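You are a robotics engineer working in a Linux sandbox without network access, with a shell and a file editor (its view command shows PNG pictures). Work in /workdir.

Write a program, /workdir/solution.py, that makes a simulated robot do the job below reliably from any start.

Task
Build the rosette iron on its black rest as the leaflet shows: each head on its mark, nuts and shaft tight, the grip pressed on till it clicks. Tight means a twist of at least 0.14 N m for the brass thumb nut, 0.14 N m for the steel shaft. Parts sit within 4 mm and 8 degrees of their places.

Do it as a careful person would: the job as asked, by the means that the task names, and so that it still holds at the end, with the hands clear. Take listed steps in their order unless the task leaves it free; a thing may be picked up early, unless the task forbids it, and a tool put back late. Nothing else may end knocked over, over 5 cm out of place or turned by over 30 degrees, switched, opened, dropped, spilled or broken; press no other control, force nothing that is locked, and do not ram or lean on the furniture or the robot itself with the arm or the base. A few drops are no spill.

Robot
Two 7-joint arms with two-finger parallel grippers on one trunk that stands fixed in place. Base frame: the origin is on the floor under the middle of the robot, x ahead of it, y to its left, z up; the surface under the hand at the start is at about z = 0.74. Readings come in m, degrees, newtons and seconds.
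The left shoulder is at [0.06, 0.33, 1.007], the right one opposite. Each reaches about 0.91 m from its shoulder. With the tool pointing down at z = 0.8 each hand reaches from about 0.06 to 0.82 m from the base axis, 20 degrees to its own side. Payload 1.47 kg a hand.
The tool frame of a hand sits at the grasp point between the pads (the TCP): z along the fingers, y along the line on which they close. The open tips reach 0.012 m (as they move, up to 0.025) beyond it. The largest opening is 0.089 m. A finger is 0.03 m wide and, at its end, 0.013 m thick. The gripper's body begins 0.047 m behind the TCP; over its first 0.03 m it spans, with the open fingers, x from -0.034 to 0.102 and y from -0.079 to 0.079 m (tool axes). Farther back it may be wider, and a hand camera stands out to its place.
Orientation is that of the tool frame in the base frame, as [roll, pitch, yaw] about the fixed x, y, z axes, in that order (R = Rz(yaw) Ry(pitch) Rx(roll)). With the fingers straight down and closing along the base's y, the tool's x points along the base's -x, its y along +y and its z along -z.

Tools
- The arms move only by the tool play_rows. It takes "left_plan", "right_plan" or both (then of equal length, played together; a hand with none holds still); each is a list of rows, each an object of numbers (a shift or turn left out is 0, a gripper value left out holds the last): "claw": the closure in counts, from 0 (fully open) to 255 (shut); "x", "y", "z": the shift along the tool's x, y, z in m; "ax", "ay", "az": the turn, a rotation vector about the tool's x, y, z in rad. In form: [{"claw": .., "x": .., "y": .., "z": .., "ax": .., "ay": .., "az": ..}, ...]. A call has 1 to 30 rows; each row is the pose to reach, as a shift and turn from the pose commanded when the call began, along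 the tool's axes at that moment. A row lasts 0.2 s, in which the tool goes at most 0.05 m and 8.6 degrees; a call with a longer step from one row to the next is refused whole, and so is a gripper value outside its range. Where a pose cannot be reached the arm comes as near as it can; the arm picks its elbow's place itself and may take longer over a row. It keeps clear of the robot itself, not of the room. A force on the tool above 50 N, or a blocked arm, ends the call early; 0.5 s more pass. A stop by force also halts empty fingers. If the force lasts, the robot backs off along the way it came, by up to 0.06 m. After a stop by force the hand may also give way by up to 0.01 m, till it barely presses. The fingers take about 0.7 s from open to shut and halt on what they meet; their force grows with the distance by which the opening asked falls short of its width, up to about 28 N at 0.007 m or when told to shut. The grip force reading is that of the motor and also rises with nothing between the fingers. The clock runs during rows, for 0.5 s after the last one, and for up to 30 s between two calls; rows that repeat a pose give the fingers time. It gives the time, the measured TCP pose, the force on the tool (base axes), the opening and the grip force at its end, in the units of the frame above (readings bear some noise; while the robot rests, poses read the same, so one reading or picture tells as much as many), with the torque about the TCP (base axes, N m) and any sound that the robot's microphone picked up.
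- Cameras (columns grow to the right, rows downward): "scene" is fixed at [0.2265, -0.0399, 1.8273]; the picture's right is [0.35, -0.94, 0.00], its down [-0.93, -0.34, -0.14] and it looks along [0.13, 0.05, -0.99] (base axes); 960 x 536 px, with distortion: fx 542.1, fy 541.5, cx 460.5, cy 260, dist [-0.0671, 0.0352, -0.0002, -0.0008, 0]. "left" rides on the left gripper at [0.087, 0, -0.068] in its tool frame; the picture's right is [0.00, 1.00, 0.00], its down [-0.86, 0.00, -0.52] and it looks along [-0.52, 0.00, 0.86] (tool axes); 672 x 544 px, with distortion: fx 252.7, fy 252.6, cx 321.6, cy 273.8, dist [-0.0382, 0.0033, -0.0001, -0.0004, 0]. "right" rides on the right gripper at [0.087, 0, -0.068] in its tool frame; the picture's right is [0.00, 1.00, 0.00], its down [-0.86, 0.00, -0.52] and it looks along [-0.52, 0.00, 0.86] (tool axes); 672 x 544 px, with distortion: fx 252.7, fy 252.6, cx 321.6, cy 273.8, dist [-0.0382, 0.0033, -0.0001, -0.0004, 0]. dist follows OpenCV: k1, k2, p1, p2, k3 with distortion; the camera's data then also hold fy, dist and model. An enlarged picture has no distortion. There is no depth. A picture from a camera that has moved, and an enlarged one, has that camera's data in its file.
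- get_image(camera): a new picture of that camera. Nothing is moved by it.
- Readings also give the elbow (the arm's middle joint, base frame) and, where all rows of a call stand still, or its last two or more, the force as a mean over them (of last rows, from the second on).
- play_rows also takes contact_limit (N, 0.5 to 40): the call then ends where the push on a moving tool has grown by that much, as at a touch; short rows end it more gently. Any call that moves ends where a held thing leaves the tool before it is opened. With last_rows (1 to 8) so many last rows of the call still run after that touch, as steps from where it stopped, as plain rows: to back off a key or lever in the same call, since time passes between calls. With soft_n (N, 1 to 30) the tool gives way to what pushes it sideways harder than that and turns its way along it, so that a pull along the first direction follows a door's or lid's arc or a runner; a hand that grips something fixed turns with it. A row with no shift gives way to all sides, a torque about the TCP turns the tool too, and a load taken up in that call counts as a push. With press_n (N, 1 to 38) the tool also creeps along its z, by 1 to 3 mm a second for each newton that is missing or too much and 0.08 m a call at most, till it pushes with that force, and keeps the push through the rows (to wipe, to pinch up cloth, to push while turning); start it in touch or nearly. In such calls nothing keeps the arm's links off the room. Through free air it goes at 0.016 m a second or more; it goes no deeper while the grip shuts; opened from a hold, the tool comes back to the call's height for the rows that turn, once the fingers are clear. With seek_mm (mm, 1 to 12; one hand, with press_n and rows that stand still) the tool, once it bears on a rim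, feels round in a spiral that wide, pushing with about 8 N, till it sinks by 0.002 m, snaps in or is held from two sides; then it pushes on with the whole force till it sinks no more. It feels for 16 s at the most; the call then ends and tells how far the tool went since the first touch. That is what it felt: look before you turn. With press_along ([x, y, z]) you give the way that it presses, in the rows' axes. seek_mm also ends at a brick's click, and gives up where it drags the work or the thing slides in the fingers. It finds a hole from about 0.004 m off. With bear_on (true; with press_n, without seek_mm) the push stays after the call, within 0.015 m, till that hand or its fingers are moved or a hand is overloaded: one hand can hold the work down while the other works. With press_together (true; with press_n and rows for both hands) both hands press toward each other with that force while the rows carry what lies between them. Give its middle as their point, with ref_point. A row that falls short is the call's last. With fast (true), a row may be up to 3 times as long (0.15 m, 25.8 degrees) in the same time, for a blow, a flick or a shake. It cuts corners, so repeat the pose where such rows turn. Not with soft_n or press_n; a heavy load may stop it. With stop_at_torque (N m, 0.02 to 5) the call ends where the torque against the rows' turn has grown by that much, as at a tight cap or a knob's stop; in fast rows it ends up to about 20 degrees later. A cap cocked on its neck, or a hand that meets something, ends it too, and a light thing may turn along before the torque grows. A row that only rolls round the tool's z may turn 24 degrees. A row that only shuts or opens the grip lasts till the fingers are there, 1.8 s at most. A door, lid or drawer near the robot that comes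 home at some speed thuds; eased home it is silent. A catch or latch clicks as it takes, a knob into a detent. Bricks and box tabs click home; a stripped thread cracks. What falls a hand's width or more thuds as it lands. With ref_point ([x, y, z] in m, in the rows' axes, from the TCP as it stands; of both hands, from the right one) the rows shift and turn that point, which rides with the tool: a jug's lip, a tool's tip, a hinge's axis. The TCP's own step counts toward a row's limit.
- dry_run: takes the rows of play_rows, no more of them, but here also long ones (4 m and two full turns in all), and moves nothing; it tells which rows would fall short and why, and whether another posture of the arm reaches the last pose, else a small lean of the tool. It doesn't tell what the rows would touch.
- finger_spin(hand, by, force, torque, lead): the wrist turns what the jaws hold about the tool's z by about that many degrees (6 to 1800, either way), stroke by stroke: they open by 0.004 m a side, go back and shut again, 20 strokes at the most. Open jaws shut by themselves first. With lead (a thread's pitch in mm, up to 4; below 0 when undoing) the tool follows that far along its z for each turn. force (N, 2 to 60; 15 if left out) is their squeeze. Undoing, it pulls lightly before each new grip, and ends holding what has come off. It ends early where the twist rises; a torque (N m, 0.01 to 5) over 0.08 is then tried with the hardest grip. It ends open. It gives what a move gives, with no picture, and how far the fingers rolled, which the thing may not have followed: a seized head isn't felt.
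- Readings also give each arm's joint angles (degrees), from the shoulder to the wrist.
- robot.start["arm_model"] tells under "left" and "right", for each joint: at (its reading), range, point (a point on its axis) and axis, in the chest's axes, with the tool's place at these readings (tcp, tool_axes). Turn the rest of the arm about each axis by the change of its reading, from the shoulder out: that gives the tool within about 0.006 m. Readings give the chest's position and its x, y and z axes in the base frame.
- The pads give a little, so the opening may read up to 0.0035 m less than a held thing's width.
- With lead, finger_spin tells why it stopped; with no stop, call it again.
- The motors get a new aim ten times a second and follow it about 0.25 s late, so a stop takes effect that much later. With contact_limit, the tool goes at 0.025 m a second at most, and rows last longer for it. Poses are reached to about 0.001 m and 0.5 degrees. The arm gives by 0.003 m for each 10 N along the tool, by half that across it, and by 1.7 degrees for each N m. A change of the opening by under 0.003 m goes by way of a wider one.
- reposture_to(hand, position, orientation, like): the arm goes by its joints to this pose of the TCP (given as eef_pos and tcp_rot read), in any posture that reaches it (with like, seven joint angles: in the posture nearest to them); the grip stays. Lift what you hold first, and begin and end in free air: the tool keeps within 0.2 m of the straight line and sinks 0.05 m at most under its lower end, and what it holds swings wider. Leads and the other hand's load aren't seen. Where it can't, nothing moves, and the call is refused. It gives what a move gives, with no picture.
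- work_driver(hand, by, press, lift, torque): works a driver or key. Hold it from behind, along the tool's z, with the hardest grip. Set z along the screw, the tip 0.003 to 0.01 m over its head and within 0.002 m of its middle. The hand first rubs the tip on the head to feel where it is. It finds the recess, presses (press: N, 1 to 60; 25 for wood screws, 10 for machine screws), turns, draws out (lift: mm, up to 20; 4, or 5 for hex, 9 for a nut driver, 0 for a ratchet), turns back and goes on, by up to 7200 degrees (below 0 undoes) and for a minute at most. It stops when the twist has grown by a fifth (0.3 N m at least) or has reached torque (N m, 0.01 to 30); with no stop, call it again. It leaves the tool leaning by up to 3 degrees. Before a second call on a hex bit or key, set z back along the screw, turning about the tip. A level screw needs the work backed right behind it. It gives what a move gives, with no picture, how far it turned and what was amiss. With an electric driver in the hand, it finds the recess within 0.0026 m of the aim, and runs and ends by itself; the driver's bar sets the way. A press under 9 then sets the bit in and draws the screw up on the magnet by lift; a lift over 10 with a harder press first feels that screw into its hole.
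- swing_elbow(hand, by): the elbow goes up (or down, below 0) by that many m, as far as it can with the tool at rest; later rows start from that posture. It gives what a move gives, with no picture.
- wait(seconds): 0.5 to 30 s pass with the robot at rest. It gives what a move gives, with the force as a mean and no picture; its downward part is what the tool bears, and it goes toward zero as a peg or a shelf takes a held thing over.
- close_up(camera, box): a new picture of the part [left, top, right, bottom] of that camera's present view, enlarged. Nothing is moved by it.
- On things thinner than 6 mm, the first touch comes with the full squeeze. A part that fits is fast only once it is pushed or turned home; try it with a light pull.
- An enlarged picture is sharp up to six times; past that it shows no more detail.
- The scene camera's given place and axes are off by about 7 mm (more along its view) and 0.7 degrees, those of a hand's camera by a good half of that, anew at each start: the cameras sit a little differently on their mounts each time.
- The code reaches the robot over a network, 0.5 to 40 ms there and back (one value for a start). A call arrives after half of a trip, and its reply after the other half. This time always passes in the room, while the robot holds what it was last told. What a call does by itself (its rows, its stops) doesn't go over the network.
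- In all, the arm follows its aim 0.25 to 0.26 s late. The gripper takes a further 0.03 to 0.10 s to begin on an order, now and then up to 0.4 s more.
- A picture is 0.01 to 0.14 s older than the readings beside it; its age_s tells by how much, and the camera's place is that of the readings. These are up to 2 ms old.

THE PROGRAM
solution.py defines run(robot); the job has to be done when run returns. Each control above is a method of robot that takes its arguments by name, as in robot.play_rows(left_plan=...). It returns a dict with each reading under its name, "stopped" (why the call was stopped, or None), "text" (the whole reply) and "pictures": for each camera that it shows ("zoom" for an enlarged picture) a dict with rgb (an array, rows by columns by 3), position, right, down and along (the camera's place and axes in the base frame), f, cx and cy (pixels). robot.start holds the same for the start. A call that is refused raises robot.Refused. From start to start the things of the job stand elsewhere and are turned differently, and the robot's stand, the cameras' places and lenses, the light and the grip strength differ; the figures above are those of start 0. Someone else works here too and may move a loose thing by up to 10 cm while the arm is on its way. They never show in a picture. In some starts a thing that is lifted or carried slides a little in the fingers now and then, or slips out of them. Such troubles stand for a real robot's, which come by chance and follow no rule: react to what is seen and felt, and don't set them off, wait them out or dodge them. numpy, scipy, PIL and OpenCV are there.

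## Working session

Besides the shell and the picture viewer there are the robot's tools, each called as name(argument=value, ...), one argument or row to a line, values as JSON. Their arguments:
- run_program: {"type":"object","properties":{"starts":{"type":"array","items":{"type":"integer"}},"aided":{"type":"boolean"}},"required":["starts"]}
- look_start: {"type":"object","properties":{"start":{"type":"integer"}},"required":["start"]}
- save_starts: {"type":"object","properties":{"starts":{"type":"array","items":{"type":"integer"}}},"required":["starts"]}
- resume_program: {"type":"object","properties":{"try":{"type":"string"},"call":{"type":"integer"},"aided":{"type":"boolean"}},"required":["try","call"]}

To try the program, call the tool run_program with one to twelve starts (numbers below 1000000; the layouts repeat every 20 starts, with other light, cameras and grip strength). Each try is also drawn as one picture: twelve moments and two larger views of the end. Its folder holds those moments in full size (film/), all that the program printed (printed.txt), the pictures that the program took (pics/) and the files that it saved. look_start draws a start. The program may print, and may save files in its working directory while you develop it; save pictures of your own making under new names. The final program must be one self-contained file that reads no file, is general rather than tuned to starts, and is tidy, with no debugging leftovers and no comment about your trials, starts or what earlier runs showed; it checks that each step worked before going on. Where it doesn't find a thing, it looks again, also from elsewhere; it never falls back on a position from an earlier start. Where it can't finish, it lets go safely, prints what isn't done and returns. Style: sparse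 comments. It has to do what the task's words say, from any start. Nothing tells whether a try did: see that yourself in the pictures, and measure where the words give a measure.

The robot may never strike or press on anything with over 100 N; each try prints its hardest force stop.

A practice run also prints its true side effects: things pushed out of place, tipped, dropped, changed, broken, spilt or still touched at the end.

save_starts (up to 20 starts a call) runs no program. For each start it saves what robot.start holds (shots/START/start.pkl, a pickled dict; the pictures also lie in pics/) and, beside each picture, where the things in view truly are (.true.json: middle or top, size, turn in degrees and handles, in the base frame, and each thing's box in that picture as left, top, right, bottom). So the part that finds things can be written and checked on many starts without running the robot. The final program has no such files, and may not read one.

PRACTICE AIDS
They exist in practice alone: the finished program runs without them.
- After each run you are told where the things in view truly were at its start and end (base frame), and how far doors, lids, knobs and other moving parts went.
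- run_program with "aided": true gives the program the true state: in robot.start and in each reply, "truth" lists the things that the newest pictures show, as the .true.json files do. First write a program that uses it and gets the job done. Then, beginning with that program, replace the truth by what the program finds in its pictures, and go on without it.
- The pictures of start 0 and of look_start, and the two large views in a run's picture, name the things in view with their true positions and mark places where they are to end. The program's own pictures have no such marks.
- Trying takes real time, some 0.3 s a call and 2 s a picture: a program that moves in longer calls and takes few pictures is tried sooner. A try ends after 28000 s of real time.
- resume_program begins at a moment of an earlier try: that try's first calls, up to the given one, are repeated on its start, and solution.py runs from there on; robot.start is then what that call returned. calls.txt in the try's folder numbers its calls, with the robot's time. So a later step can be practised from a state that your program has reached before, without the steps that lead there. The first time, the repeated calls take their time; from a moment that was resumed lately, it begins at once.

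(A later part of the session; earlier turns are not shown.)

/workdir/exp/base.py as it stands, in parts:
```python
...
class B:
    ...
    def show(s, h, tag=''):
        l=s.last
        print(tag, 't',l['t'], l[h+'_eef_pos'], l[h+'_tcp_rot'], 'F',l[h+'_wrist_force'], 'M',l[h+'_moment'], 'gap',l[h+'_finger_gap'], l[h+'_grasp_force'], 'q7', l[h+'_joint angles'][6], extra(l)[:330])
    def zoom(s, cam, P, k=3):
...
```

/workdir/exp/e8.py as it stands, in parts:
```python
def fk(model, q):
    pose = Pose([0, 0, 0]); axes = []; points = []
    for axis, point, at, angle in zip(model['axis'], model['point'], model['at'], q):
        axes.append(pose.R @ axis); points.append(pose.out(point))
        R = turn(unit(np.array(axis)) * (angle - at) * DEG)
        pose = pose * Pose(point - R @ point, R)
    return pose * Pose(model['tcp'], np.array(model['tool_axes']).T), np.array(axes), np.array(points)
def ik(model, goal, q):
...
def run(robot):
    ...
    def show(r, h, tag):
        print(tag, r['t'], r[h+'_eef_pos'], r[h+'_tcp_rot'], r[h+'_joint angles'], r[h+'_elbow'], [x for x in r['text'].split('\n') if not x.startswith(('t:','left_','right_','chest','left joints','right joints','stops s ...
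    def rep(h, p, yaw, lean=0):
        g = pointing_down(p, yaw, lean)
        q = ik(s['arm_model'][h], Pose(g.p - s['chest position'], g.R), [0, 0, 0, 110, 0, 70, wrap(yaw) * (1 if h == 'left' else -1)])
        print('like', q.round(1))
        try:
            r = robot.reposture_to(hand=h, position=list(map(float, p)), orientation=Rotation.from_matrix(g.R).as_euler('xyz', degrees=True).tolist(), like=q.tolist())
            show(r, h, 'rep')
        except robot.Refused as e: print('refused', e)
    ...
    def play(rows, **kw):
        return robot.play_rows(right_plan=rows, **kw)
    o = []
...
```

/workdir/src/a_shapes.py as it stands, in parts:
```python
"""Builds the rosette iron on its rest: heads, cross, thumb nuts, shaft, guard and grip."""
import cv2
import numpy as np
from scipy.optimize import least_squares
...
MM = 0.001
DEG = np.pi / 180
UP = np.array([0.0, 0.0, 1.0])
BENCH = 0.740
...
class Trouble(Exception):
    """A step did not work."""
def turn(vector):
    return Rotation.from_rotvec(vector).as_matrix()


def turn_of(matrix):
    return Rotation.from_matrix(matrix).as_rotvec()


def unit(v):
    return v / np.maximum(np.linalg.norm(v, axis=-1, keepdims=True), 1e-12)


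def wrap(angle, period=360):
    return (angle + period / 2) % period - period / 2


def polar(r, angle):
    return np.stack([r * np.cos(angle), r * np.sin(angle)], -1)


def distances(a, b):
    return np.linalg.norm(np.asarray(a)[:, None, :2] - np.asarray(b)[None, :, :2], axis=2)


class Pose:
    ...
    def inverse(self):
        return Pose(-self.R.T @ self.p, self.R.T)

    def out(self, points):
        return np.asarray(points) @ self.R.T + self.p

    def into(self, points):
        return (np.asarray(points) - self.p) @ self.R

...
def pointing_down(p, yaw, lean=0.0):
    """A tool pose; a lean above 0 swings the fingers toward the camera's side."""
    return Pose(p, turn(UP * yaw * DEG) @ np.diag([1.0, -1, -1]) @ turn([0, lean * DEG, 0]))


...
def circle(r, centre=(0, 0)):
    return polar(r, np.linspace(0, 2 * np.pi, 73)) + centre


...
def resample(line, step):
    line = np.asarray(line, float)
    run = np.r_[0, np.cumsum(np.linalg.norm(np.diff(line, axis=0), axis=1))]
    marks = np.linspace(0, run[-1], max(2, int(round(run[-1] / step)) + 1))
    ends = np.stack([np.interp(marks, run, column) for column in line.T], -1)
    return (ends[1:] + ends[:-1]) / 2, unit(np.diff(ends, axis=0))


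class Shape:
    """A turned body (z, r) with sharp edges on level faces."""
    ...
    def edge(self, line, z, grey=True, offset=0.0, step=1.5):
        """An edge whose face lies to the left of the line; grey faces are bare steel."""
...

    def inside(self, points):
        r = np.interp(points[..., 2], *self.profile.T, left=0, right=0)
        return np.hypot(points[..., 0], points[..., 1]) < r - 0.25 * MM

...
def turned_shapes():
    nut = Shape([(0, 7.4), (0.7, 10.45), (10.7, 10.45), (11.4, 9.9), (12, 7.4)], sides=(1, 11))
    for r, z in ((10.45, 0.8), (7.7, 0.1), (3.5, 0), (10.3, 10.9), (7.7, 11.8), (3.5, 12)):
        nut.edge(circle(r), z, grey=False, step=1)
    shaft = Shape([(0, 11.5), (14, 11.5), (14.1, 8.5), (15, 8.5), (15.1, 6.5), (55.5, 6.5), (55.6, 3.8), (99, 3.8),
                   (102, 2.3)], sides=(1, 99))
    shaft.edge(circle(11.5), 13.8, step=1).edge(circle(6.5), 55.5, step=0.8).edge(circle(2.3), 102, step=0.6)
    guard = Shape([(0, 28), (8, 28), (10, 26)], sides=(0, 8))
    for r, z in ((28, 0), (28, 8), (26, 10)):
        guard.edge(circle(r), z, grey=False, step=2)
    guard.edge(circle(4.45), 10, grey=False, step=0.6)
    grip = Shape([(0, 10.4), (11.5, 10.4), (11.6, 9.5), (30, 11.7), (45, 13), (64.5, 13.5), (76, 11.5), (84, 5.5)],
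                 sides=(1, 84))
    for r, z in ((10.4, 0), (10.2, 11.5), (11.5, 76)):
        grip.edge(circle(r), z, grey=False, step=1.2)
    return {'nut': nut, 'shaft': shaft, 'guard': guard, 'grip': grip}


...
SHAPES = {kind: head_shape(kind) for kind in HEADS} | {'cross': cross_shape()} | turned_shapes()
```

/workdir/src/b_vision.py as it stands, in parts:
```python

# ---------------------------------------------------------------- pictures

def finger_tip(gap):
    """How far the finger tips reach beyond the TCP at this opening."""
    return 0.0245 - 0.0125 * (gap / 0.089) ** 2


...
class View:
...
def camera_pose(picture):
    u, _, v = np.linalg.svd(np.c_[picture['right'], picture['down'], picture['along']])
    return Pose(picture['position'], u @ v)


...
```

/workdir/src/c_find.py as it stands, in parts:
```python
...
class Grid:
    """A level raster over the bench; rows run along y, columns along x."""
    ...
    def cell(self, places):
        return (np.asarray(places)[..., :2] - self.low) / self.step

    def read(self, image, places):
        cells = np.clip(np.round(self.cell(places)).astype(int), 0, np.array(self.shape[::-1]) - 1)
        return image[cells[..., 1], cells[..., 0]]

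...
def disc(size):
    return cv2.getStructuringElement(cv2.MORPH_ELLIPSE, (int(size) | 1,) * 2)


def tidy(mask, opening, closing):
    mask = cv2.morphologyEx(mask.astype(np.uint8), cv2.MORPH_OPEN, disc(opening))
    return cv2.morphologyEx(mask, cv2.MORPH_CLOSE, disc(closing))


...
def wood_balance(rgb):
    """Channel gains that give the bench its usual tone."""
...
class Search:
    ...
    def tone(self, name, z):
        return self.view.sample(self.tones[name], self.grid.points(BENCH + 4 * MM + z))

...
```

run_program(
  starts=[38],
)

```text
start 38: the program ran to its end; ended at 61 s after 49 calls; force stops 0; side effects: none; picture: runs/011_start38/film.png
truly, at the start (base frame, m): star head middle [0.316, 0.136, 0.778], turned -73.0 degrees; heart head middle [0.449, 0.328, 0.773], turned -1.0 degrees; wheel head middle [0.596, 0.232, 0.773], turned 72.0 degrees; flower head middle [0.562, 0.06, 0.773], turned 91.0 degrees; steel cross middle [0.481, -0.227, 0.763], turned 102.0 degrees; copper splash guard middle [0.617, -0.416, 0.75], turned 85.0 degrees; brass thumb nut middle [0.562, -0.01, 0.746], turned 105.0 degrees; brass thumb nut middle [0.346, -0.419, 0.754], turned 104.0 degrees; brass thumb nut middle [0.624, -0.347, 0.749], turned -66.0 degrees; brass thumb nut middle [0.392, -0.412, 0.754], turned 149.0 degrees; steel shaft middle [0.574, -0.289, 0.799], turned -89.0 degrees; wooden grip middle [0.464, -0.381, 0.79], turned -173.0 degrees; green drying board middle [0.474, -0.303, 0.759], turned -89.0 degrees; green silicone mat middle [0.385, 0.154, 0.742], turned -100.0 degrees; yellow mould pin middle [0.496, -0.555, 0.78], turned -90.0 degrees; iron leaflet middle [0.753, -0.088, 0.873], turned -96.0 degrees
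truly, at the end (base frame, m): star head middle [0.316, 0.136, 0.778], turned -73.0 degrees; heart head middle [0.449, 0.328, 0.773], turned -1.0 degrees; wheel head middle [0.596, 0.232, 0.773], turned 72.0 degrees; flower head middle [0.562, 0.06, 0.773], turned 91.0 degrees; steel cross middle [0.481, -0.227, 0.763], turned 102.0 degrees; copper splash guard middle [0.617, -0.416, 0.75], turned 85.0 degrees; brass thumb nut middle [0.562, -0.01, 0.746], turned 105.0 degrees; brass thumb nut middle [0.346, -0.419, 0.754], turned 104.0 degrees; brass thumb nut middle [0.624, -0.347, 0.749], turned -66.0 degrees; brass thumb nut middle [0.392, -0.412, 0.754], turned 149.0 degrees; steel shaft middle [0.574, -0.289, 0.799], turned -89.0 degrees; wooden grip middle [0.464, -0.381, 0.79], turned -173.0 degrees; green drying board middle [0.474, -0.303, 0.759], turned -89.0 degrees; green silicone mat middle [0.385, 0.154, 0.742], turned -100.0 degrees; yellow mould pin middle [0.496, -0.555, 0.78], turned -90.0 degrees; black iron rest middle [0.4, -0.06, 0.746], turned -90.0 degrees
2   -0.0996    0.9301  180.        0.       -0.2   ]
 [   0.503    -0.1002    0.9305  180.        0.       -0.2   ]
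 [   0.5029   -0.1002    0.9303  180.        0.       -0.2   ]
 [   0.5029   -0.1002    0.9303  180.        0.       -0.2   ]
 [   0.504    -0.1005    0.9296  180.        0.       -0.2   ]]
[[  0.5039  -0.1004   0.9295 180.       0.      -0.2   ]
 [  0.5039  -0.1004   0.9296 180.       0.      -0.2   ]
 [  0.5035  -0.1012   0.9293 180.       0.      -0.2   ]
 [  0.5041  -0.1019   0.9293 180.       0.      -0.7   ]
 [  0.504   -0.1019   0.9292 180.       0.      -0.7   ]
 [  0.504   -0.1019   0.9292 180.       0.      -0.7   ]
 [  0.504   -0.1019   0.9292 180.       0.      -1.2   ]
 [  0.504   -0.1019   0.9292 180.       0.      -1.2   ]]
[[   0.5039   -0.1028    0.9267  180.       -0.1      -1.3   ]
 [   0.5036   -0.1027    0.929   180.        0.       -1.3   ]
 [   0.5038   -0.1015    0.9295 -180.        0.       -1.2   ]
 [   0.5033   -0.1034    0.9283 -180.        0.       -1.2   ]
 [   0.5039   -0.1027    0.9292 -180.        0.       -1.3   ]
 [   0.5043   -0.103     0.9299 -180.        0.       -1.3   ]]
[[  0.5039  -0.1024   0.9261 180.       0.      -1.2   ]
 [  0.5041  -0.1024   0.9285 180.       0.      -1.2   ]
 [  0.5041  -0.1023   0.9254 180.       0.      -1.2   ]
 [  0.5038  -0.1024   0.9289 180.       0.      -1.2   ]
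 [  0.5048  -0.1016   0.9249 180.       0.      -1.2   ]
 [  0.5044  -0.1026   0.9282 180.       0.      -1.2   ]]
fast 51.5 [0.5021, -0.2829, 0.931] [-179.8, 0.0, -1.1] [15.3, -2.5, -9.2, 126.0, -0.3, 56.4, 7.4] [0.0997, -0.3284, 1.304] []
wait 52.5 [0.502, -0.2834, 0.9302] [180.0, 0.0, -1.2] [15.4, -2.4, -9.3, 126.0, -0.4, 56.4, 7.6] [0.0997, -0.3284, 1.304] []
wait 53.5 [0.502, -0.2834, 0.9302] [180.0, 0.0, -1.2] [15.4, -2.4, -9.3, 126.0, -0.4, 56.4, 7.6] [0.0997, -0.3284, 1.304] []
wait 54.5 [0.502, -0.2834, 0.9302] [180.0, 0.0, -1.2] [15.4, -2.4, -9.3, 126.0, -0.4, 56.4, 7.6] [0.0997, -0.3284, 1.304] []
spin 56.3 [0.5017, -0.2828, 0.9279] [-179.8, 0.0, -142.4] [11.3, -2.4, -5.1, 126.4, -0.4, 55.9, 148.8] [0.1, -0.3296, 1.3004] []
wait 57.3 [0.5018, -0.2826, 0.9281] [-179.8, 0.0, -142.2] [11.4, -2.4, -5.1, 126.4, -0.4, 55.9, 148.7] [0.1, -0.3296, 1.3004] []
spin 60.0 [0.501, -0.2822, 0.9288] [-179.9, 0.1, 116.3] [14.4, -2.4, -8.1, 126.3, -0.5, 56.2, -109.7] [0.1, -0.3296, 1.3004] []
wait 61.0 [0.501, -0.2822, 0.9289] [-179.9, 0.1, 116.0] [14.4, -2.4, -8.1, 126.3, -0.5, 56.2, -109.4] [0.1, -0.3296, 1.3004] []
```

```bash
cd /workdir; head -32 runs/011_start38/printed.txt | cut -c1-260
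```

```text
s 0.0 [0.607, 0.1951, 0.9763] [-180.0, 0.0, -179.9] [-26.4, 25.0, 49.8, 92.1, -19.8, 72.2, -153.1] [0.2173, 0.3633, 1.2585] []
s 0.0 [0.4729, -0.2942, 1.0206] [180.0, 0.0, -180.0] [69.7, -24.0, -55.4, 120.3, -20.3, 74.8, -157.7] [0.0688, -0.4319, 1.2867] []
like [  7.3 -15.8   0.  127.9  -0.   68.    7.3]
rep 4.0 [0.4499, 0.28, 1.0002] [179.8, 0.0, -0.2] [6.5, -15.9, 0.7, 127.9, 0.4, 68.0, 6.8] [0.0291, 0.3317, 1.3032] []
like [  0.  -16.4   0.  128.4   0.   68.    0. ]
rep 8.0 [0.4497, -0.3302, 1.0002] [180.0, -0.1, -0.2] [1.5, -16.6, -1.4, 128.5, -0.4, 68.0, 0.5] [0.0285, -0.3317, 1.3028] []
like [  0.  -16.4   0.  128.4   0.   68.  -10. ]
rep 8.9 [0.4496, -0.3299, 1.0] [180.0, -0.1, 10.0] [2.8, -16.6, -2.5, 128.5, -0.8, 68.0, -9.3] [0.0268, -0.3319, 1.301] []
like [  30.5   -2.1    0.   122.2    0.    59.8 -119.5]
rep 11.9 [0.4497, -0.0997, 0.95] [-179.9, 0.1, 150.2] [25.5, -2.1, 5.1, 122.2, 0.0, 60.0, -119.6] [0.0958, -0.3089, 1.3023] []
like [ 30.6  -2.1   0.  122.2   0.   59.8 120.6]
rep 17.4 [0.4502, -0.1001, 0.9496] [179.9, 0.2, -89.9] [20.1, -2.1, 10.2, 122.2, 0.7, 59.9, 119.8] [0.0955, -0.3031, 1.3023] []
like [ -4.7 -48.2   0.  158.3  -0.   69.9  -4.7]
rep 20.6 [0.2996, -0.3499, 0.9502] [-179.9, -0.1, -0.2] [-4.2, -48.4, -0.5, 158.3, -0.3, 70.0, -4.3] [-0.1224, -0.3166, 1.2423] []
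like [ 27.6   7.2   0.  114.6   0.   58.2  27.6]
rep 23.3 [0.4992, -0.1009, 0.9313] [-179.9, -0.1, -0.2] [27.6, 6.8, -0.1, 114.8, 0.0, 58.3, 27.7] [0.1372, -0.2919, 1.2917] []
[[   0.5004   -0.0996    0.93    180.        0.       -0.2   ]
 [   0.5008   -0.1009    0.93    180.        0.       -0.2   ]
 [   0.5012   -0.0996    0.9299  180.        0.       -0.2   ]
 [   0.5012   -0.0998    0.931   180.        0.       -0.2   ]
 [   0.5011   -0.1003    0.9307 -179.9      -0.1      -0.2   ]
 [   0.5009   -0.1001    0.9305  180.        0.       -0.2   ]
 [   0.5014   -0.099     0.9316  180.        0.       -0.2   ]
 [   0.5012   -0.099     0.9302  180.        0.       -0.2   ]
 [   0.5023   -0.0997    0.9302  180.        0.       -0.2   ]
 [   0.5022   -0.0996    0.9301  180.        0.       -0.2   ]
 [   0.503    -0.1002    0.9305  180.        0.       -0.2   ]
 [   0.5029   -0.1002    0.9303  180.        0.       -0.2   ]
 [   0.5029   -0.1002    0.9303  180.        0.       -0.2   ]
 [   0.504    -0.1005    0.9296  180.        0.       -0.2   ]]
[[  0.5039  -0.1004   0.9295 180.       0.      -0.2   ]
 [  0.5039  -0.1004   0.9296 180.       0.      -0.2   ]
```

```bash
cd /workdir; df -h . | tail -1; python3 - <<'E'
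s=open('src/a_shapes.py').read()
s=s.replace('''    def inside(self, points):''','''    @cached_property
    def cloud(self):
        spots = np.vstack([resample(np.vstack([self.profile, [self.height, 0]]), 3 * MM)[0], self.profile])
        rings = [np.c_[circle(r)[::2], np.full(37, z)] for z, r in spots]
        return np.vstack(rings + [self.edges[:, :3]])

    def inside(self, points):''')
s=s.replace("import cv2\n","from functools import cached_property\n\nimport cv2\n")
s=s.replace('''    guard = Shape(''','''    rod = Shape([(0, 0), (66, 0), (66.1, 3.8), (99, 3.8), (102, 2.3)], sides=(68, 99))
    rod.edge(circle(2.3), 102, step=0.5).edge(circle(3.8), 99, grey=False, step=0.8)
    guard = Shape(''')
s=s.replace("'shaft': shaft, 'guard'","'shaft': shaft, 'rod': rod, 'guard'")
open('src/a_shapes.py','w').write(s)
E
cat > src/d_arm.py <<'E'


# ---------------------------------------------------------------- the arms

def split_turn(R):
    """A tool's orientation as its yaw and its lean away from straight down (a level rotation vector)."""
    axis = np.cross(-UP, R[:, 2])
    lean = unit(axis) * np.arctan2(np.linalg.norm(axis), -R[2, 2])
    return Pose([0, 0, 0], turn(-lean) @ R).yaw, lean


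def join_turn(yaw, lean):
    return turn(lean) @ pointing_down(UP, yaw).R


def claw_for(gap):
    return int(np.clip(round((1 - gap / 0.0888) * 255), 0, 255))


class Arm:
    def __init__(self, robot, hand):
        self.robot, self.hand, self.side = robot, hand, 1 if hand == 'left' else -1
        self.reply = robot.start
        self.model = robot.start['arm_model'][hand]
        self.chest = Pose(robot.start['chest position'], np.array(robot.start['chest axes']).T)
        self.shoulder = self.chest.out(self.model['point'][0])
        self.lens = robot.start['pictures'][hand]
        self.camera = self.pose.inverse() * camera_pose(self.lens)
        self.mount, self.gain = np.zeros(6), wood_balance(self.lens['rgb'])
        self.aim, self.samples = self.pose, 1
        self.load = None

    def reading(self, name):
        return self.reply[f'{self.hand}_{name}']

    @property
    def pose(self):
        return Pose(self.reading('eef_pos'), Rotation.from_euler('xyz', self.reading('tcp_rot'), degrees=True).as_matrix())

    @property
    def gap(self):
        return self.reading('finger_gap')

    def bearing(self, p):
        return np.arctan2(p[1] - self.shoulder[1], p[0] - self.shoulder[0]) / DEG

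    def twist(self, pose):
        """How far the wrist is wound from its middle at this pose."""
        return wrap(split_turn(pose.R)[0] - self.bearing(pose.p))

    def forward(self, angles):
        pose, axes, points = self.chest, [], []
        for axis, point, at, angle in zip(self.model['axis'], self.model['point'], self.model['at'], angles):
            axes.append(pose.R @ axis)
            points.append(pose.out(point))
            R = turn(unit(np.array(axis)) * (angle - at) * DEG)
            pose = pose * Pose(point - R @ point, R)
        return pose * Pose(self.model['tcp'], np.array(self.model['tool_axes']).T), np.array(axes), np.array(points)

    def posture(self, goal):
        """Joint angles that reach goal with the elbow upright, or None."""
        angles = np.array([-self.side * self.bearing(goal.p), 15, 0, 100, 0, 65, self.side * self.twist(goal)])
        for _ in range(30):
            pose, axes, points = self.forward(angles)
            error = np.r_[goal.p - pose.p, 0.2 * turn_of(goal.R @ pose.R.T)]
            if np.linalg.norm(error) < MM:
                low, high = np.array(self.model['range']).T
                return angles if (angles > low + 4).all() and (angles < high - 4).all() and angles[3] > 27 else None
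            slopes = np.c_[np.cross(axes, pose.p - points), 0.2 * axes].T * [1, 1, 0, 1, 1, 1, 1]
            angles += np.clip(slopes.T @ np.linalg.solve(slopes @ slopes.T + 1e-4 * np.eye(6), error) / DEG, -20, 20)
        return None

    def spare_reach(self, p):
        """How much farther out than p the hand could go, pointing down."""
        rise = p[2] + 0.247 - self.shoulder[2]
        return 0.076 + np.sqrt(max(0.642 ** 2 - rise ** 2, 0)) - np.hypot(*(p - self.shoulder)[:2])

    def call(self, name, **arguments):
        self.reply = getattr(self.robot, name)(**arguments)
        return self.reply['stopped']

    def play(self, rows, **options):
        return self.call('play_rows', **{f'{self.hand}_plan': rows}, **options)

    def take_aim_from_readings(self):
        self.aim, self.samples = self.pose, 1

    def row(self, pose):
        step = self.aim.inverse() * pose
        return dict(zip(('x', 'y', 'z', 'ax', 'ay', 'az'), np.r_[step.p, turn_of(step.R)].tolist()))

    def between(self, a, b, step):
        """Poses from a to b, turning the way that the wrist can."""
        (_, lean_a), (_, lean_b) = split_turn(a.R), split_turn(b.R)
        yaw_a, yaw_b = (self.bearing(pose.p) + self.twist(pose) for pose in (a, b))
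        swing = np.hypot(yaw_b - yaw_a, np.linalg.norm(lean_b - lean_a) / DEG)
        count = int(np.ceil(max(np.linalg.norm(b.p - a.p) / step, swing / 8.2, 1e-6)))
        return [Pose(a.p + s * (b.p - a.p), join_turn(yaw_a + s * (yaw_b - yaw_a), lean_a + s * (lean_b - lean_a)))
                for s in np.arange(1, count + 1) / count]

    def move(self, *goals, step=0.04, gap=None, settle=2):
        """Through free air, by way of the goals."""
        poses = []
        for a, b in zip((self.aim,) + goals, goals):
            poses += self.between(a, b, step)
        poses += poses[-1:] * settle
        for part in np.array_split(poses, -(-len(poses) // 21)):
            rows = [self.row(pose) for pose in part]
            if gap is not None:
                rows[0]['claw'] = claw_for(gap)
            stopped = self.play(rows)
            self.aim = part[-1]
            if stopped or np.linalg.norm(self.pose.p - self.aim.p) > 8 * MM:
                self.take_aim_from_readings()
                raise Trouble(f'the {self.hand} arm did not get through: {stopped or "it fell short"}')
        if settle:
            self.samples = min(self.samples + 1, 8)
            off = self.aim.inverse() * self.pose
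            self.aim = self.aim * Pose(off.p / self.samples, turn(turn_of(off.R) / self.samples))

    def reposture(self, goal):
        angles = self.posture(goal)
        if angles is None:
            raise Trouble(f'the {self.hand} arm cannot reach {goal.p.round(2)}')
        stopped = self.call('reposture_to', hand=self.hand, position=goal.p.tolist(), like=angles.tolist(),
                            orientation=Rotation.from_matrix(goal.R).as_euler('xyz', degrees=True).tolist())
        self.aim, self.samples = goal, 8
        if stopped:
            self.take_aim_from_readings()
            raise Trouble(f'the {self.hand} arm was stopped: {stopped}')

    def straighten_elbow(self):
        angles = self.posture(self.aim)
        if angles is not None and np.abs(angles - self.reading('joint angles')).max() > 28:
            self.reposture(self.aim)
            self.move(self.aim, settle=1)

    def touch(self, goal, limit, step):
        """Straight toward goal till something is felt; tells whether it was."""
        start = self.aim
        poses = self.between(start, goal, step)
        for part in np.array_split(poses, -(-len(poses) // 30)):
            stopped = self.play([self.row(pose) for pose in part], contact_limit=limit)
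            self.aim = part[-1]
            if stopped:
                way = unit(goal.p - start.p)
                self.aim = Pose(start.p + way * ((self.pose.p - start.p) @ way), self.aim.R)
                if np.linalg.norm(self.aim.p - self.pose.p) > 2 * MM:
                    self.take_aim_from_readings()
                return True
        return False

    def press(self, force, rows=3, **options):
        stopped = self.play([{}] * rows, press_n=force, **options)
        self.take_aim_from_readings()
        return stopped

    def grip(self, gap=0.0):
        self.play([{'claw': claw_for(gap)}])

    def look(self, points):
        """An enlarged picture that takes in these points."""
        local = (self.pose * self.camera).into(points)
        ray = local[:, :2] / np.maximum(local[:, 2:], 0.02)
        square = np.minimum((ray ** 2).sum(1, keepdims=True), 3)
        ray = ray * (1 + self.lens['dist'][0] * square + self.lens['dist'][1] * square ** 2)
        size = np.array(self.lens['rgb'].shape[1::-1])
        pixels = np.clip(ray * self.lens['f'] + [self.lens['cx'], self.lens['cy']], 0, size)
        half = size / 2 * np.clip(((np.ptp(pixels, axis=0) + 16) / size).max(), 1 / 6, 1)
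        middle = np.clip((pixels.min(0) + pixels.max(0)) / 2, half, size - half)
        box = np.round(np.r_[middle - half, middle + half]).astype(int).tolist()
        picture = self.robot.close_up(camera=self.hand, box=box)['pictures']['zoom']
        return View(picture, self.mount, self.gain, camera_pose(picture) * self.camera.inverse(), self.gap)
E
cat > src/e_bench.py <<'E'


# ---------------------------------------------------------------- what stands on the bench

class Thing:
    def __init__(self, kind, pose, score=1.0):
        self.kind, self.pose, self.score, self.shape = kind, pose, score, SHAPES[kind]
        self.blocked = []

    @property
    def middle(self):
        return self.pose.out([0, 0, self.shape.height / 2])

    def bounds(self, margin):
        cloud = self.pose.out(self.shape.cloud[::7])
        return np.vstack([cloud + margin * way for way in np.vstack([np.eye(3)[:2], -np.eye(3)[:2]])])

    def covers(self, place, margin):
        return distances(self.pose.out(self.shape.cloud[::3]), [place]).min() < margin


def hand_hull(gap):
    """Points on the underside of fingers, body, camera and wrist, in the tool's axes."""
    tip, inner = finger_tip(gap) / MM, gap / 2 / MM
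    boxes = [(-15, 15, inner, inner + 9, tip), (-15, 15, inner, inner + 16, tip - 14),
             (-20, 20, inner, inner + 28, tip - 36), (-20, 20, inner, min(inner + 42, 82), tip - 48),
             (-38, 40, 0, 82, -45), (40, 114, 0, 30, -50), (-70, 70, 0, 70, -130), (-110, 110, 0, 110, -200)]
    points = []
    for x0, x1, y0, y1, z in boxes:
        step = 4 if z > -100 else 20
        x, y = np.meshgrid(np.linspace(x0, x1, int((x1 - x0) / step) + 2), np.linspace(y0, y1, int((y1 - y0) / step) + 2))
        points += [np.c_[x.ravel(), side * y.ravel(), np.full(x.size, z)] for side in (-1, 1)]
    return np.vstack(points) * MM


class Bench:
    def __init__(self, rest):
        self.rest = rest
        self.low, self.high = rest.p[:2] + [-0.24, -0.55], rest.p[:2] + [0.42, 0.55]
        self.grid = Grid(self.low - 0.15, self.high + 0.15, 2 * MM)
        self.ground = {name: np.zeros(self.grid.shape, np.uint8) for name in ('wood', 'green', 'blue', 'paper')}
        self.fixed = np.full(self.grid.shape, BENCH, np.float32)
        self.loose, self.built = [], {}

    def note_ground(self, search):
        cells = search.grid.cell(self.grid.points(0)).astype(np.float32)
        for name, mask in self.ground.items():
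            seen = search.paper if name == 'paper' else (search.tone(name, 0) > 0.5) & search.open
            mask |= cv2.remap(seen.astype(np.uint8), cells[..., 0], cells[..., 1], cv2.INTER_NEAREST)
        blue = tidy(self.ground['blue'], 3, 25)
        raised = 6.5 * tidy(self.ground['green'], 5, 9) + 9.0 * blue + 66.0 * cv2.erode(blue, disc(13))
        self.fixed = (BENCH + np.maximum(raised * MM, self.leaflet())).astype(np.float32)

    def leaflet(self):
        """Heights of the leaflet, which leans back from a straight foot behind the rest."""
        places = self.grid.points(0)[..., :2]
        paper = (self.ground['paper'] > 0) & (places[..., 0] > self.rest.p[0] + 0.1)
        paper &= np.abs(places[..., 1] - self.rest.p[1]) < 0.42
        rows = np.nonzero(paper.any(1))[0]
        if len(rows) < 40:
            return 0
        front = self.grid.place(np.c_[paper[rows].argmax(1), rows])
        best = (0, None, None)
        for angle in np.arange(-30, 30.1, 0.5):
            depth = front @ polar(1, angle * DEG)
            near = np.abs(depth[::5, None] - depth) < 3 * MM
            inliers = near[near.sum(1).argmax()]
            best = max(best, (inliers.sum(), angle, front[inliers]), key=lambda b: b[0])
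        back, along = polar(1, best[1] * DEG), polar(1, (best[1] + 90) * DEG)
        depth, span = places @ back - np.median(best[2] @ back) + 6 * MM, best[2] @ along
        within = (places @ along > span.min() - 8 * MM) & (places @ along < span.max() + 8 * MM)
        return np.clip(2.1 * depth, 0, 0.27) * within

    def on_rest(self, place, margin=0.0):
        return np.abs(self.rest.into([*place[:2], BENCH])[:2]).max() < 0.08 + margin

    def heights(self, without=None):
        heights = self.fixed.copy()
        corners = self.rest.out(np.array([[1, 1, 0], [1, -1, 0], [-1, -1, 0], [-1, 1, 0]]) * 0.08)
        cv2.fillConvexPoly(heights, np.int32(np.round(self.grid.cell(corners))), BENCH + 13 * MM)
        for thing in self.loose + list(self.built.values()):
            if thing is not without:
                cloud = thing.pose.out(thing.shape.cloud)
                cells = np.clip(np.round(self.grid.cell(cloud)).astype(int), 0, np.array(self.grid.shape[::-1]) - 1)
                np.maximum.at(heights, (cells[:, 1], cells[:, 0]), cloud[:, 2])
        return heights

    def crowding(self, tools, gap, without=None):
        """A cost for each tool pose: 0 with room all round, over 100 where the hand would hit something."""
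        heights, hull = self.heights(without), hand_hull(gap)
        costs = np.zeros(len(tools))
        for cells, weight in ((3, 100), (5, 30), (9, 10), (15, 4)):
            grown = cv2.dilate(heights, disc(cells))
            for k, tool in enumerate(tools):
                points = tool.out(hull)
                hits = (self.grid.read(grown, points) > points[:, 2] - np.where(hull[:, 2] > 0.015, 0, 4 * MM)).sum()
                costs[k] += weight * (hits > 0) + 0.002 * weight * min(hits, 200)
        return costs

    def headroom(self, a, b, drop, radius):
        """The TCP height for going from a to b with something that hangs drop below it."""
        heights = cv2.dilate(self.heights(), np.ones((3, 3)))[::3, ::3]
        places = self.grid.points(0)[::3, ::3, :2] - a[:2]
        way = (b - a)[:2]
        share = np.clip(places @ way / max(way @ way, 1e-9), 0, 1)
        away = np.linalg.norm(places - share[..., None] * way, axis=2)
        low = max(heights[away < radius + 0.02].max(initial=0), BENCH + 0.092) + drop
        return max(low, heights[away < 0.125].max(initial=0) - 0.045) + 0.015

    def free_spot(self, near, radius, allowed):
        """The nearest level, empty place for a thing of this radius."""
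        taken = (self.heights() > BENCH + 7 * MM).astype(np.uint8)
        room = cv2.distanceTransform(1 - taken, cv2.DIST_L2, 3) * self.grid.step
        places = self.grid.points(BENCH)
        cost = np.linalg.norm(places[..., :2] - near[:2], axis=2) + 3 * np.maximum(radius + 0.05 - room, 0)
        wood, green = tidy(self.ground['wood'], 3, 5), tidy(self.ground['green'], 5, 3)
        size = disc(2 * (radius + 0.015) / self.grid.step)
        level = cv2.erode(wood & (1 - green), size) | cv2.erode(green, size)
        cost[(level == 0) | (room < radius + 0.015)] = np.inf
        for k in np.argsort(cost, axis=None)[:20000:10]:
            place = places.reshape(-1, 3)[k]
            if np.isfinite(cost.flat[k]) and allowed(place):
                return place + UP * 8 * MM * green.flat[k]
        raise Trouble('there is no free place to put it down')
E
```

```text
/dev/vda        252G  1.9G   80G   3% /
```

```bash
cd /workdir; ls -la . src tools exp; cat src/a_shapes.py
```

```text
.:
total 60
drwxr-xr-x 10 agent agent  4096 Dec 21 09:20 .
drwxr-xr-x 22 root  root   4096 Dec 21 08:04 ..
-rw-r--r--  1 agent agent  2073 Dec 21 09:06 cal10.pkl
-rw-r--r--  1 agent agent   309 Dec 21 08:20 cal2.pkl
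drwxr-xr-x  2 agent agent  4096 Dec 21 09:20 exp
drwxr-xr-x  2 agent agent  4096 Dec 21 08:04 pics
drwxr-xr-x 17 agent agent  4096 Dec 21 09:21 runs
drwxr-xr-x 22 agent agent  4096 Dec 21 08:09 shots
-rw-r--r--  1 agent agent 10997 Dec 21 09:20 solution.py
drwxr-xr-x  2 agent agent  4096 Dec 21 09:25 src
drwxr-xr-x  3 agent agent  4096 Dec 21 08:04 start0
drwxr-xr-x  2 agent agent  4096 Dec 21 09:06 tools
drwxr-xr-x  2 agent agent  4096 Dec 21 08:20 v

exp:
total 48
drwxr-xr-x  2 agent agent 4096 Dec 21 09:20 .
drwxr-xr-x 10 agent agent 4096 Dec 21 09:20 ..
-rw-r--r--  1 agent agent 5728 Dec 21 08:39 base.py
-rw-r--r--  1 agent agent 1469 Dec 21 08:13 e1.py
-rw-r--r--  1 agent agent 1398 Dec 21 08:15 e2.py
-rw-r--r--  1 agent agent 1350 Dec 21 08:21 e3.py
-rw-r--r--  1 agent agent 1531 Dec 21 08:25 e4.py
-rw-r--r--  1 agent agent 1295 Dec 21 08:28 e5.py
-rw-r--r--  1 agent agent 1469 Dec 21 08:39 e6.py
-rw-r--r--  1 agent agent 2876 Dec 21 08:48 e7.py
-rw-r--r--  1 agent agent 3032 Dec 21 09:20 e8.py

src:
total 56
drwxr-xr-x  2 agent agent  4096 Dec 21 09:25 .
drwxr-xr-x 10 agent agent  4096 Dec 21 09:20 ..
-rw-r--r--  1 agent agent  8417 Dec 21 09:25 a_shapes.py
-rw-r--r--  1 agent agent  7746 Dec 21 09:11 b_vision.py
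-rw-r--r--  1 agent agent 10065 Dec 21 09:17 c_find.py
-rw-r--r--  1 agent agent  8163 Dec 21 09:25 d_arm.py
-rw-r--r--  1 agent agent  6686 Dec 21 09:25 e_bench.py

tools:
total 44
drwxr-xr-x  2 agent agent 4096 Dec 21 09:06 .
drwxr-xr-x 10 agent agent 4096 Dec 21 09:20 ..
-rw-r--r--  1 agent agent 2679 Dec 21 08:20 cal0.py
-rw-r--r--  1 agent agent  995 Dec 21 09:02 dv.py
-rw-r--r--  1 agent agent  693 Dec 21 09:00 ld.py
-rw-r--r--  1 agent agent  604 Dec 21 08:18 lm.py
-rw-r--r--  1 agent agent 1729 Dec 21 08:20 meas.py
-rw-r--r--  1 agent agent  652 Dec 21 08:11 mont.py
-rw-r--r--  1 agent agent 1008 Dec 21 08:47 ortho0.py
-rw-r--r--  1 agent agent  856 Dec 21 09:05 t_cal.py
-rw-r--r--  1 agent agent 2564 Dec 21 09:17 t_det.py
"""Builds the rosette iron on its rest: heads, cross, thumb nuts, shaft, guard and grip."""
from functools import cached_property

import cv2
import numpy as np
from scipy.optimize import least_squares
from scipy.spatial.transform import Rotation

MM = 0.001
DEG = np.pi / 180
UP = np.array([0.0, 0.0, 1.0])
BENCH = 0.740
HEADS = ('flower', 'wheel', 'star', 'heart')


class Trouble(Exception):
    """A step did not work."""


def turn(vector):
    return Rotation.from_rotvec(vector).as_matrix()


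def turn_of(matrix):
    return Rotation.from_matrix(matrix).as_rotvec()


def unit(v):
    return v / np.maximum(np.linalg.norm(v, axis=-1, keepdims=True), 1e-12)


def wrap(angle, period=360):
    return (angle + period / 2) % period - period / 2


def polar(r, angle):
    return np.stack([r * np.cos(angle), r * np.sin(angle)], -1)


def distances(a, b):
    return np.linalg.norm(np.asarray(a)[:, None, :2] - np.asarray(b)[None, :, :2], axis=2)


class Pose:
    def __init__(self, p, R=None):
        self.p = np.array(p, float)
        self.R = np.eye(3) if R is None else R

    def __mul__(self, other):
        return Pose(self.p + self.R @ other.p, self.R @ other.R)

    def inverse(self):
        return Pose(-self.R.T @ self.p, self.R.T)

    def out(self, points):
        return np.asarray(points) @ self.R.T + self.p

    def into(self, points):
        return (np.asarray(points) - self.p) @ self.R

    def raised(self, dz):
        return Pose(self.p + dz * UP, self.R)

    def spun(self, degrees):
        return Pose(self.p, self.R @ turn(UP * degrees * DEG))

    @property
    def yaw(self):
        return np.arctan2(self.R[1, 0], self.R[0, 0]) / DEG

    @property
    def tilt(self):
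        return np.arccos(np.clip(self.R[2, 2], -1, 1)) / DEG


def upright(p, yaw=0.0):
    return Pose(p).spun(yaw)


def pointing_down(p, yaw, lean=0.0):
    """A tool pose; a lean above 0 swings the fingers toward the camera's side."""
    return Pose(p, turn(UP * yaw * DEG) @ np.diag([1.0, -1, -1]) @ turn([0, lean * DEG, 0]))


# ---------------------------------------------------------------- the parts, in mm

def circle(r, centre=(0, 0)):
    return polar(r, np.linspace(0, 2 * np.pi, 73)) + centre


def head_outline(kind):
    """Centre line of the rim, and the outer ends of the spokes."""
    a = np.linspace(0, 2 * np.pi, 361)
    if kind == 'flower':
        return polar(15.4 + 13.5 * np.abs(np.cos(3 * a)) ** 0.5, a), polar(17, np.arange(30, 360, 60) * DEG)
    if kind == 'wheel':
        return circle(28.95), polar(28, np.arange(0, 360, 45) * DEG)
    if kind == 'star':
        corners = polar(np.resize([28.95, 14.5], 11), np.arange(11) * 36 * DEG)
        return corners, corners[1::2]
    length = 13 * np.cos(a) - 5 * np.cos(2 * a) - 2 * np.cos(3 * a) - np.cos(4 * a)
    return np.c_[1.67 * length - 1.1, 27.85 * np.sin(a) ** 3], np.array([[-6, 21], [-6, -21]])


def resample(line, step):
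    line = np.asarray(line, float)
    run = np.r_[0, np.cumsum(np.linalg.norm(np.diff(line, axis=0), axis=1))]
    marks = np.linspace(0, run[-1], max(2, int(round(run[-1] / step)) + 1))
    ends = np.stack([np.interp(marks, run, column) for column in line.T], -1)
    return (ends[1:] + ends[:-1]) / 2, unit(np.diff(ends, axis=0))


class Shape:
    """A turned body (z, r) with sharp edges on level faces."""

    def __init__(self, profile, period=None, reach=None, sides=(0, 0)):
        self.profile = np.array(profile, float) * MM
        self.height = self.profile[-1, 0]
        self.reach = self.profile[:, 1].max() if reach is None else reach * MM
        self.period = period
        self.edges = np.zeros((0, 7))
        spots, slopes = resample(self.profile, 2 * MM)
        keep = (slopes[:, 0] > 0.5) & (spots[:, 0] > sides[0] * MM) & (spots[:, 0] < sides[1] * MM)
        self.sides = np.c_[spots[keep], slopes[keep, 1] / slopes[keep, 0]]

    def edge(self, line, z, grey=True, offset=0.0, step=1.5):
        """An edge whose face lies to the left of the line; grey faces are bare steel."""
        spots, along = resample(line, step)
        spots = spots + offset * np.c_[along[:, 1], -along[:, 0]]
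        n = len(spots)
        rows = np.c_[spots * MM, np.full(n, z * MM), along, np.zeros(n), np.full(n, grey)]
        self.edges = np.vstack([self.edges, rows])
        return self

    @cached_property
    def cloud(self):
        spots = np.vstack([resample(np.vstack([self.profile, [self.height, 0]]), 3 * MM)[0], self.profile])
        rings = [np.c_[circle(r)[::2], np.full(37, z)] for z, r in spots]
        return np.vstack(rings + [self.edges[:, :3]])

    def inside(self, points):
        r = np.interp(points[..., 2], *self.profile.T, left=0, right=0)
        return np.hypot(points[..., 0], points[..., 1]) < r - 0.25 * MM

    def contour(self, eye):
        """Visible edge points from eye, the normals of their sight planes, and their greyness."""
        points, along, grey = self.edges[:, :3], self.edges[:, 3:6], self.edges[:, 6]
        normals = unit(np.cross(along, eye - points))
        grey = grey * (eye[2] > points[:, 2])
        z, r, slope = self.sides.T
        cosine = (r + slope * (eye[2] - z)) / max(np.hypot(eye[0], eye[1]), 1e-6)
        ok = np.abs(cosine) < 0.98
        for sign in (-1, 1):
            angle = np.arctan2(eye[1], eye[0]) + sign * np.arccos(cosine[ok])
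            points = np.vstack([points, np.c_[polar(r[ok], angle), z[ok]]])
            normals = np.vstack([normals, unit(np.c_[polar(1, angle), -slope[ok]])])
            grey = np.r_[grey, np.zeros(ok.sum())]
        steps = np.r_[1, 2, 3:70:3][:, None] * MM
        seen = ~self.inside(points[:, None] + steps * unit(eye - points)[:, None]).any(1)
        return points[seen], normals[seen], grey[seen]


def head_shape(kind):
    period = {'flower': 60, 'wheel': 45, 'star': 72, 'heart': 360}[kind]
    shape = Shape([(0, 6), (45.9, 6), (46, 3), (64.5, 3), (66, 1.8)], period, 30, (24, 46))
    rim, spokes = head_outline(kind)
    for line in [rim] + [np.array([7 * unit(end), end - unit(end)]) for end in spokes]:
        shape.edge(line, 14, offset=0.9, step=2).edge(line[::-1], 14, offset=0.9, step=2)
    return shape.edge(circle(5.9), 46, step=1).edge(circle(1.9), 66, grey=False, step=0.6)


def cross_shape():
    shape = Shape([(0, 10), (17.9, 10), (18, 4), (28.5, 4), (30, 3)], 90, 67)
    end = polar(10.3, np.linspace(-90, 90, 7) * DEG) + [56.57, 0]
    for angle in (45, 135, 225, 315):
        R = turn(UP * angle * DEG)[:2, :2]
        shape.edge(np.vstack([[12, -10.3], end, [12, 10.3]]) @ R.T, 4, step=2.5)
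        shape.edge(circle(4.25, [56.57, 0])[::-1] @ R.T, 4, step=1.2)
    return shape.edge(circle(9.8), 18, grey=False)


def turned_shapes():
    nut = Shape([(0, 7.4), (0.7, 10.45), (10.7, 10.45), (11.4, 9.9), (12, 7.4)], sides=(1, 11))
    for r, z in ((10.45, 0.8), (7.7, 0.1), (3.5, 0), (10.3, 10.9), (7.7, 11.8), (3.5, 12)):
        nut.edge(circle(r), z, grey=False, step=1)
    shaft = Shape([(0, 11.5), (14, 11.5), (14.1, 8.5), (15, 8.5), (15.1, 6.5), (55.5, 6.5), (55.6, 3.8), (99, 3.8),
                   (102, 2.3)], sides=(1, 99))
    shaft.edge(circle(11.5), 13.8, step=1).edge(circle(6.5), 55.5, step=0.8).edge(circle(2.3), 102, step=0.6)
    rod = Shape([(0, 0), (66, 0), (66.1, 3.8), (99, 3.8), (102, 2.3)], sides=(68, 99))
    rod.edge(circle(2.3), 102, step=0.5).edge(circle(3.8), 99, grey=False, step=0.8)
    guard = Shape([(0, 28), (8, 28), (10, 26)], sides=(0, 8))
    for r, z in ((28, 0), (28, 8), (26, 10)):
        guard.edge(circle(r), z, grey=False, step=2)
    guard.edge(circle(4.45), 10, grey=False, step=0.6)
    grip = Shape([(0, 10.4), (11.5, 10.4), (11.6, 9.5), (30, 11.7), (45, 13), (64.5, 13.5), (76, 11.5), (84, 5.5)],
                 sides=(1, 84))
    for r, z in ((10.4, 0), (10.2, 11.5), (11.5, 76)):
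        grip.edge(circle(r), z, grey=False, step=1.2)
    return {'nut': nut, 'shaft': shaft, 'rod': rod, 'guard': guard, 'grip': grip}


def marks_shape():
    shape = Shape([(0, 0), (0.1, 0)], 360, 113)
    for kind, seat in SEATS.items():
        shape.edge(0.85 * head_outline(kind)[0] + seat.p[:2] / MM, 0, grey=False)
    return shape


SEATS = {kind: Pose([x * MM, y * MM, 0]) for kind, (x, y) in zip(HEADS, ((40, 40), (40, -40), (-40, 40), (-40, -40)))}
MARKS = marks_shape()
SHAPES = {kind: head_shape(kind) for kind in HEADS} | {'cross': cross_shape()} | turned_shapes()
```

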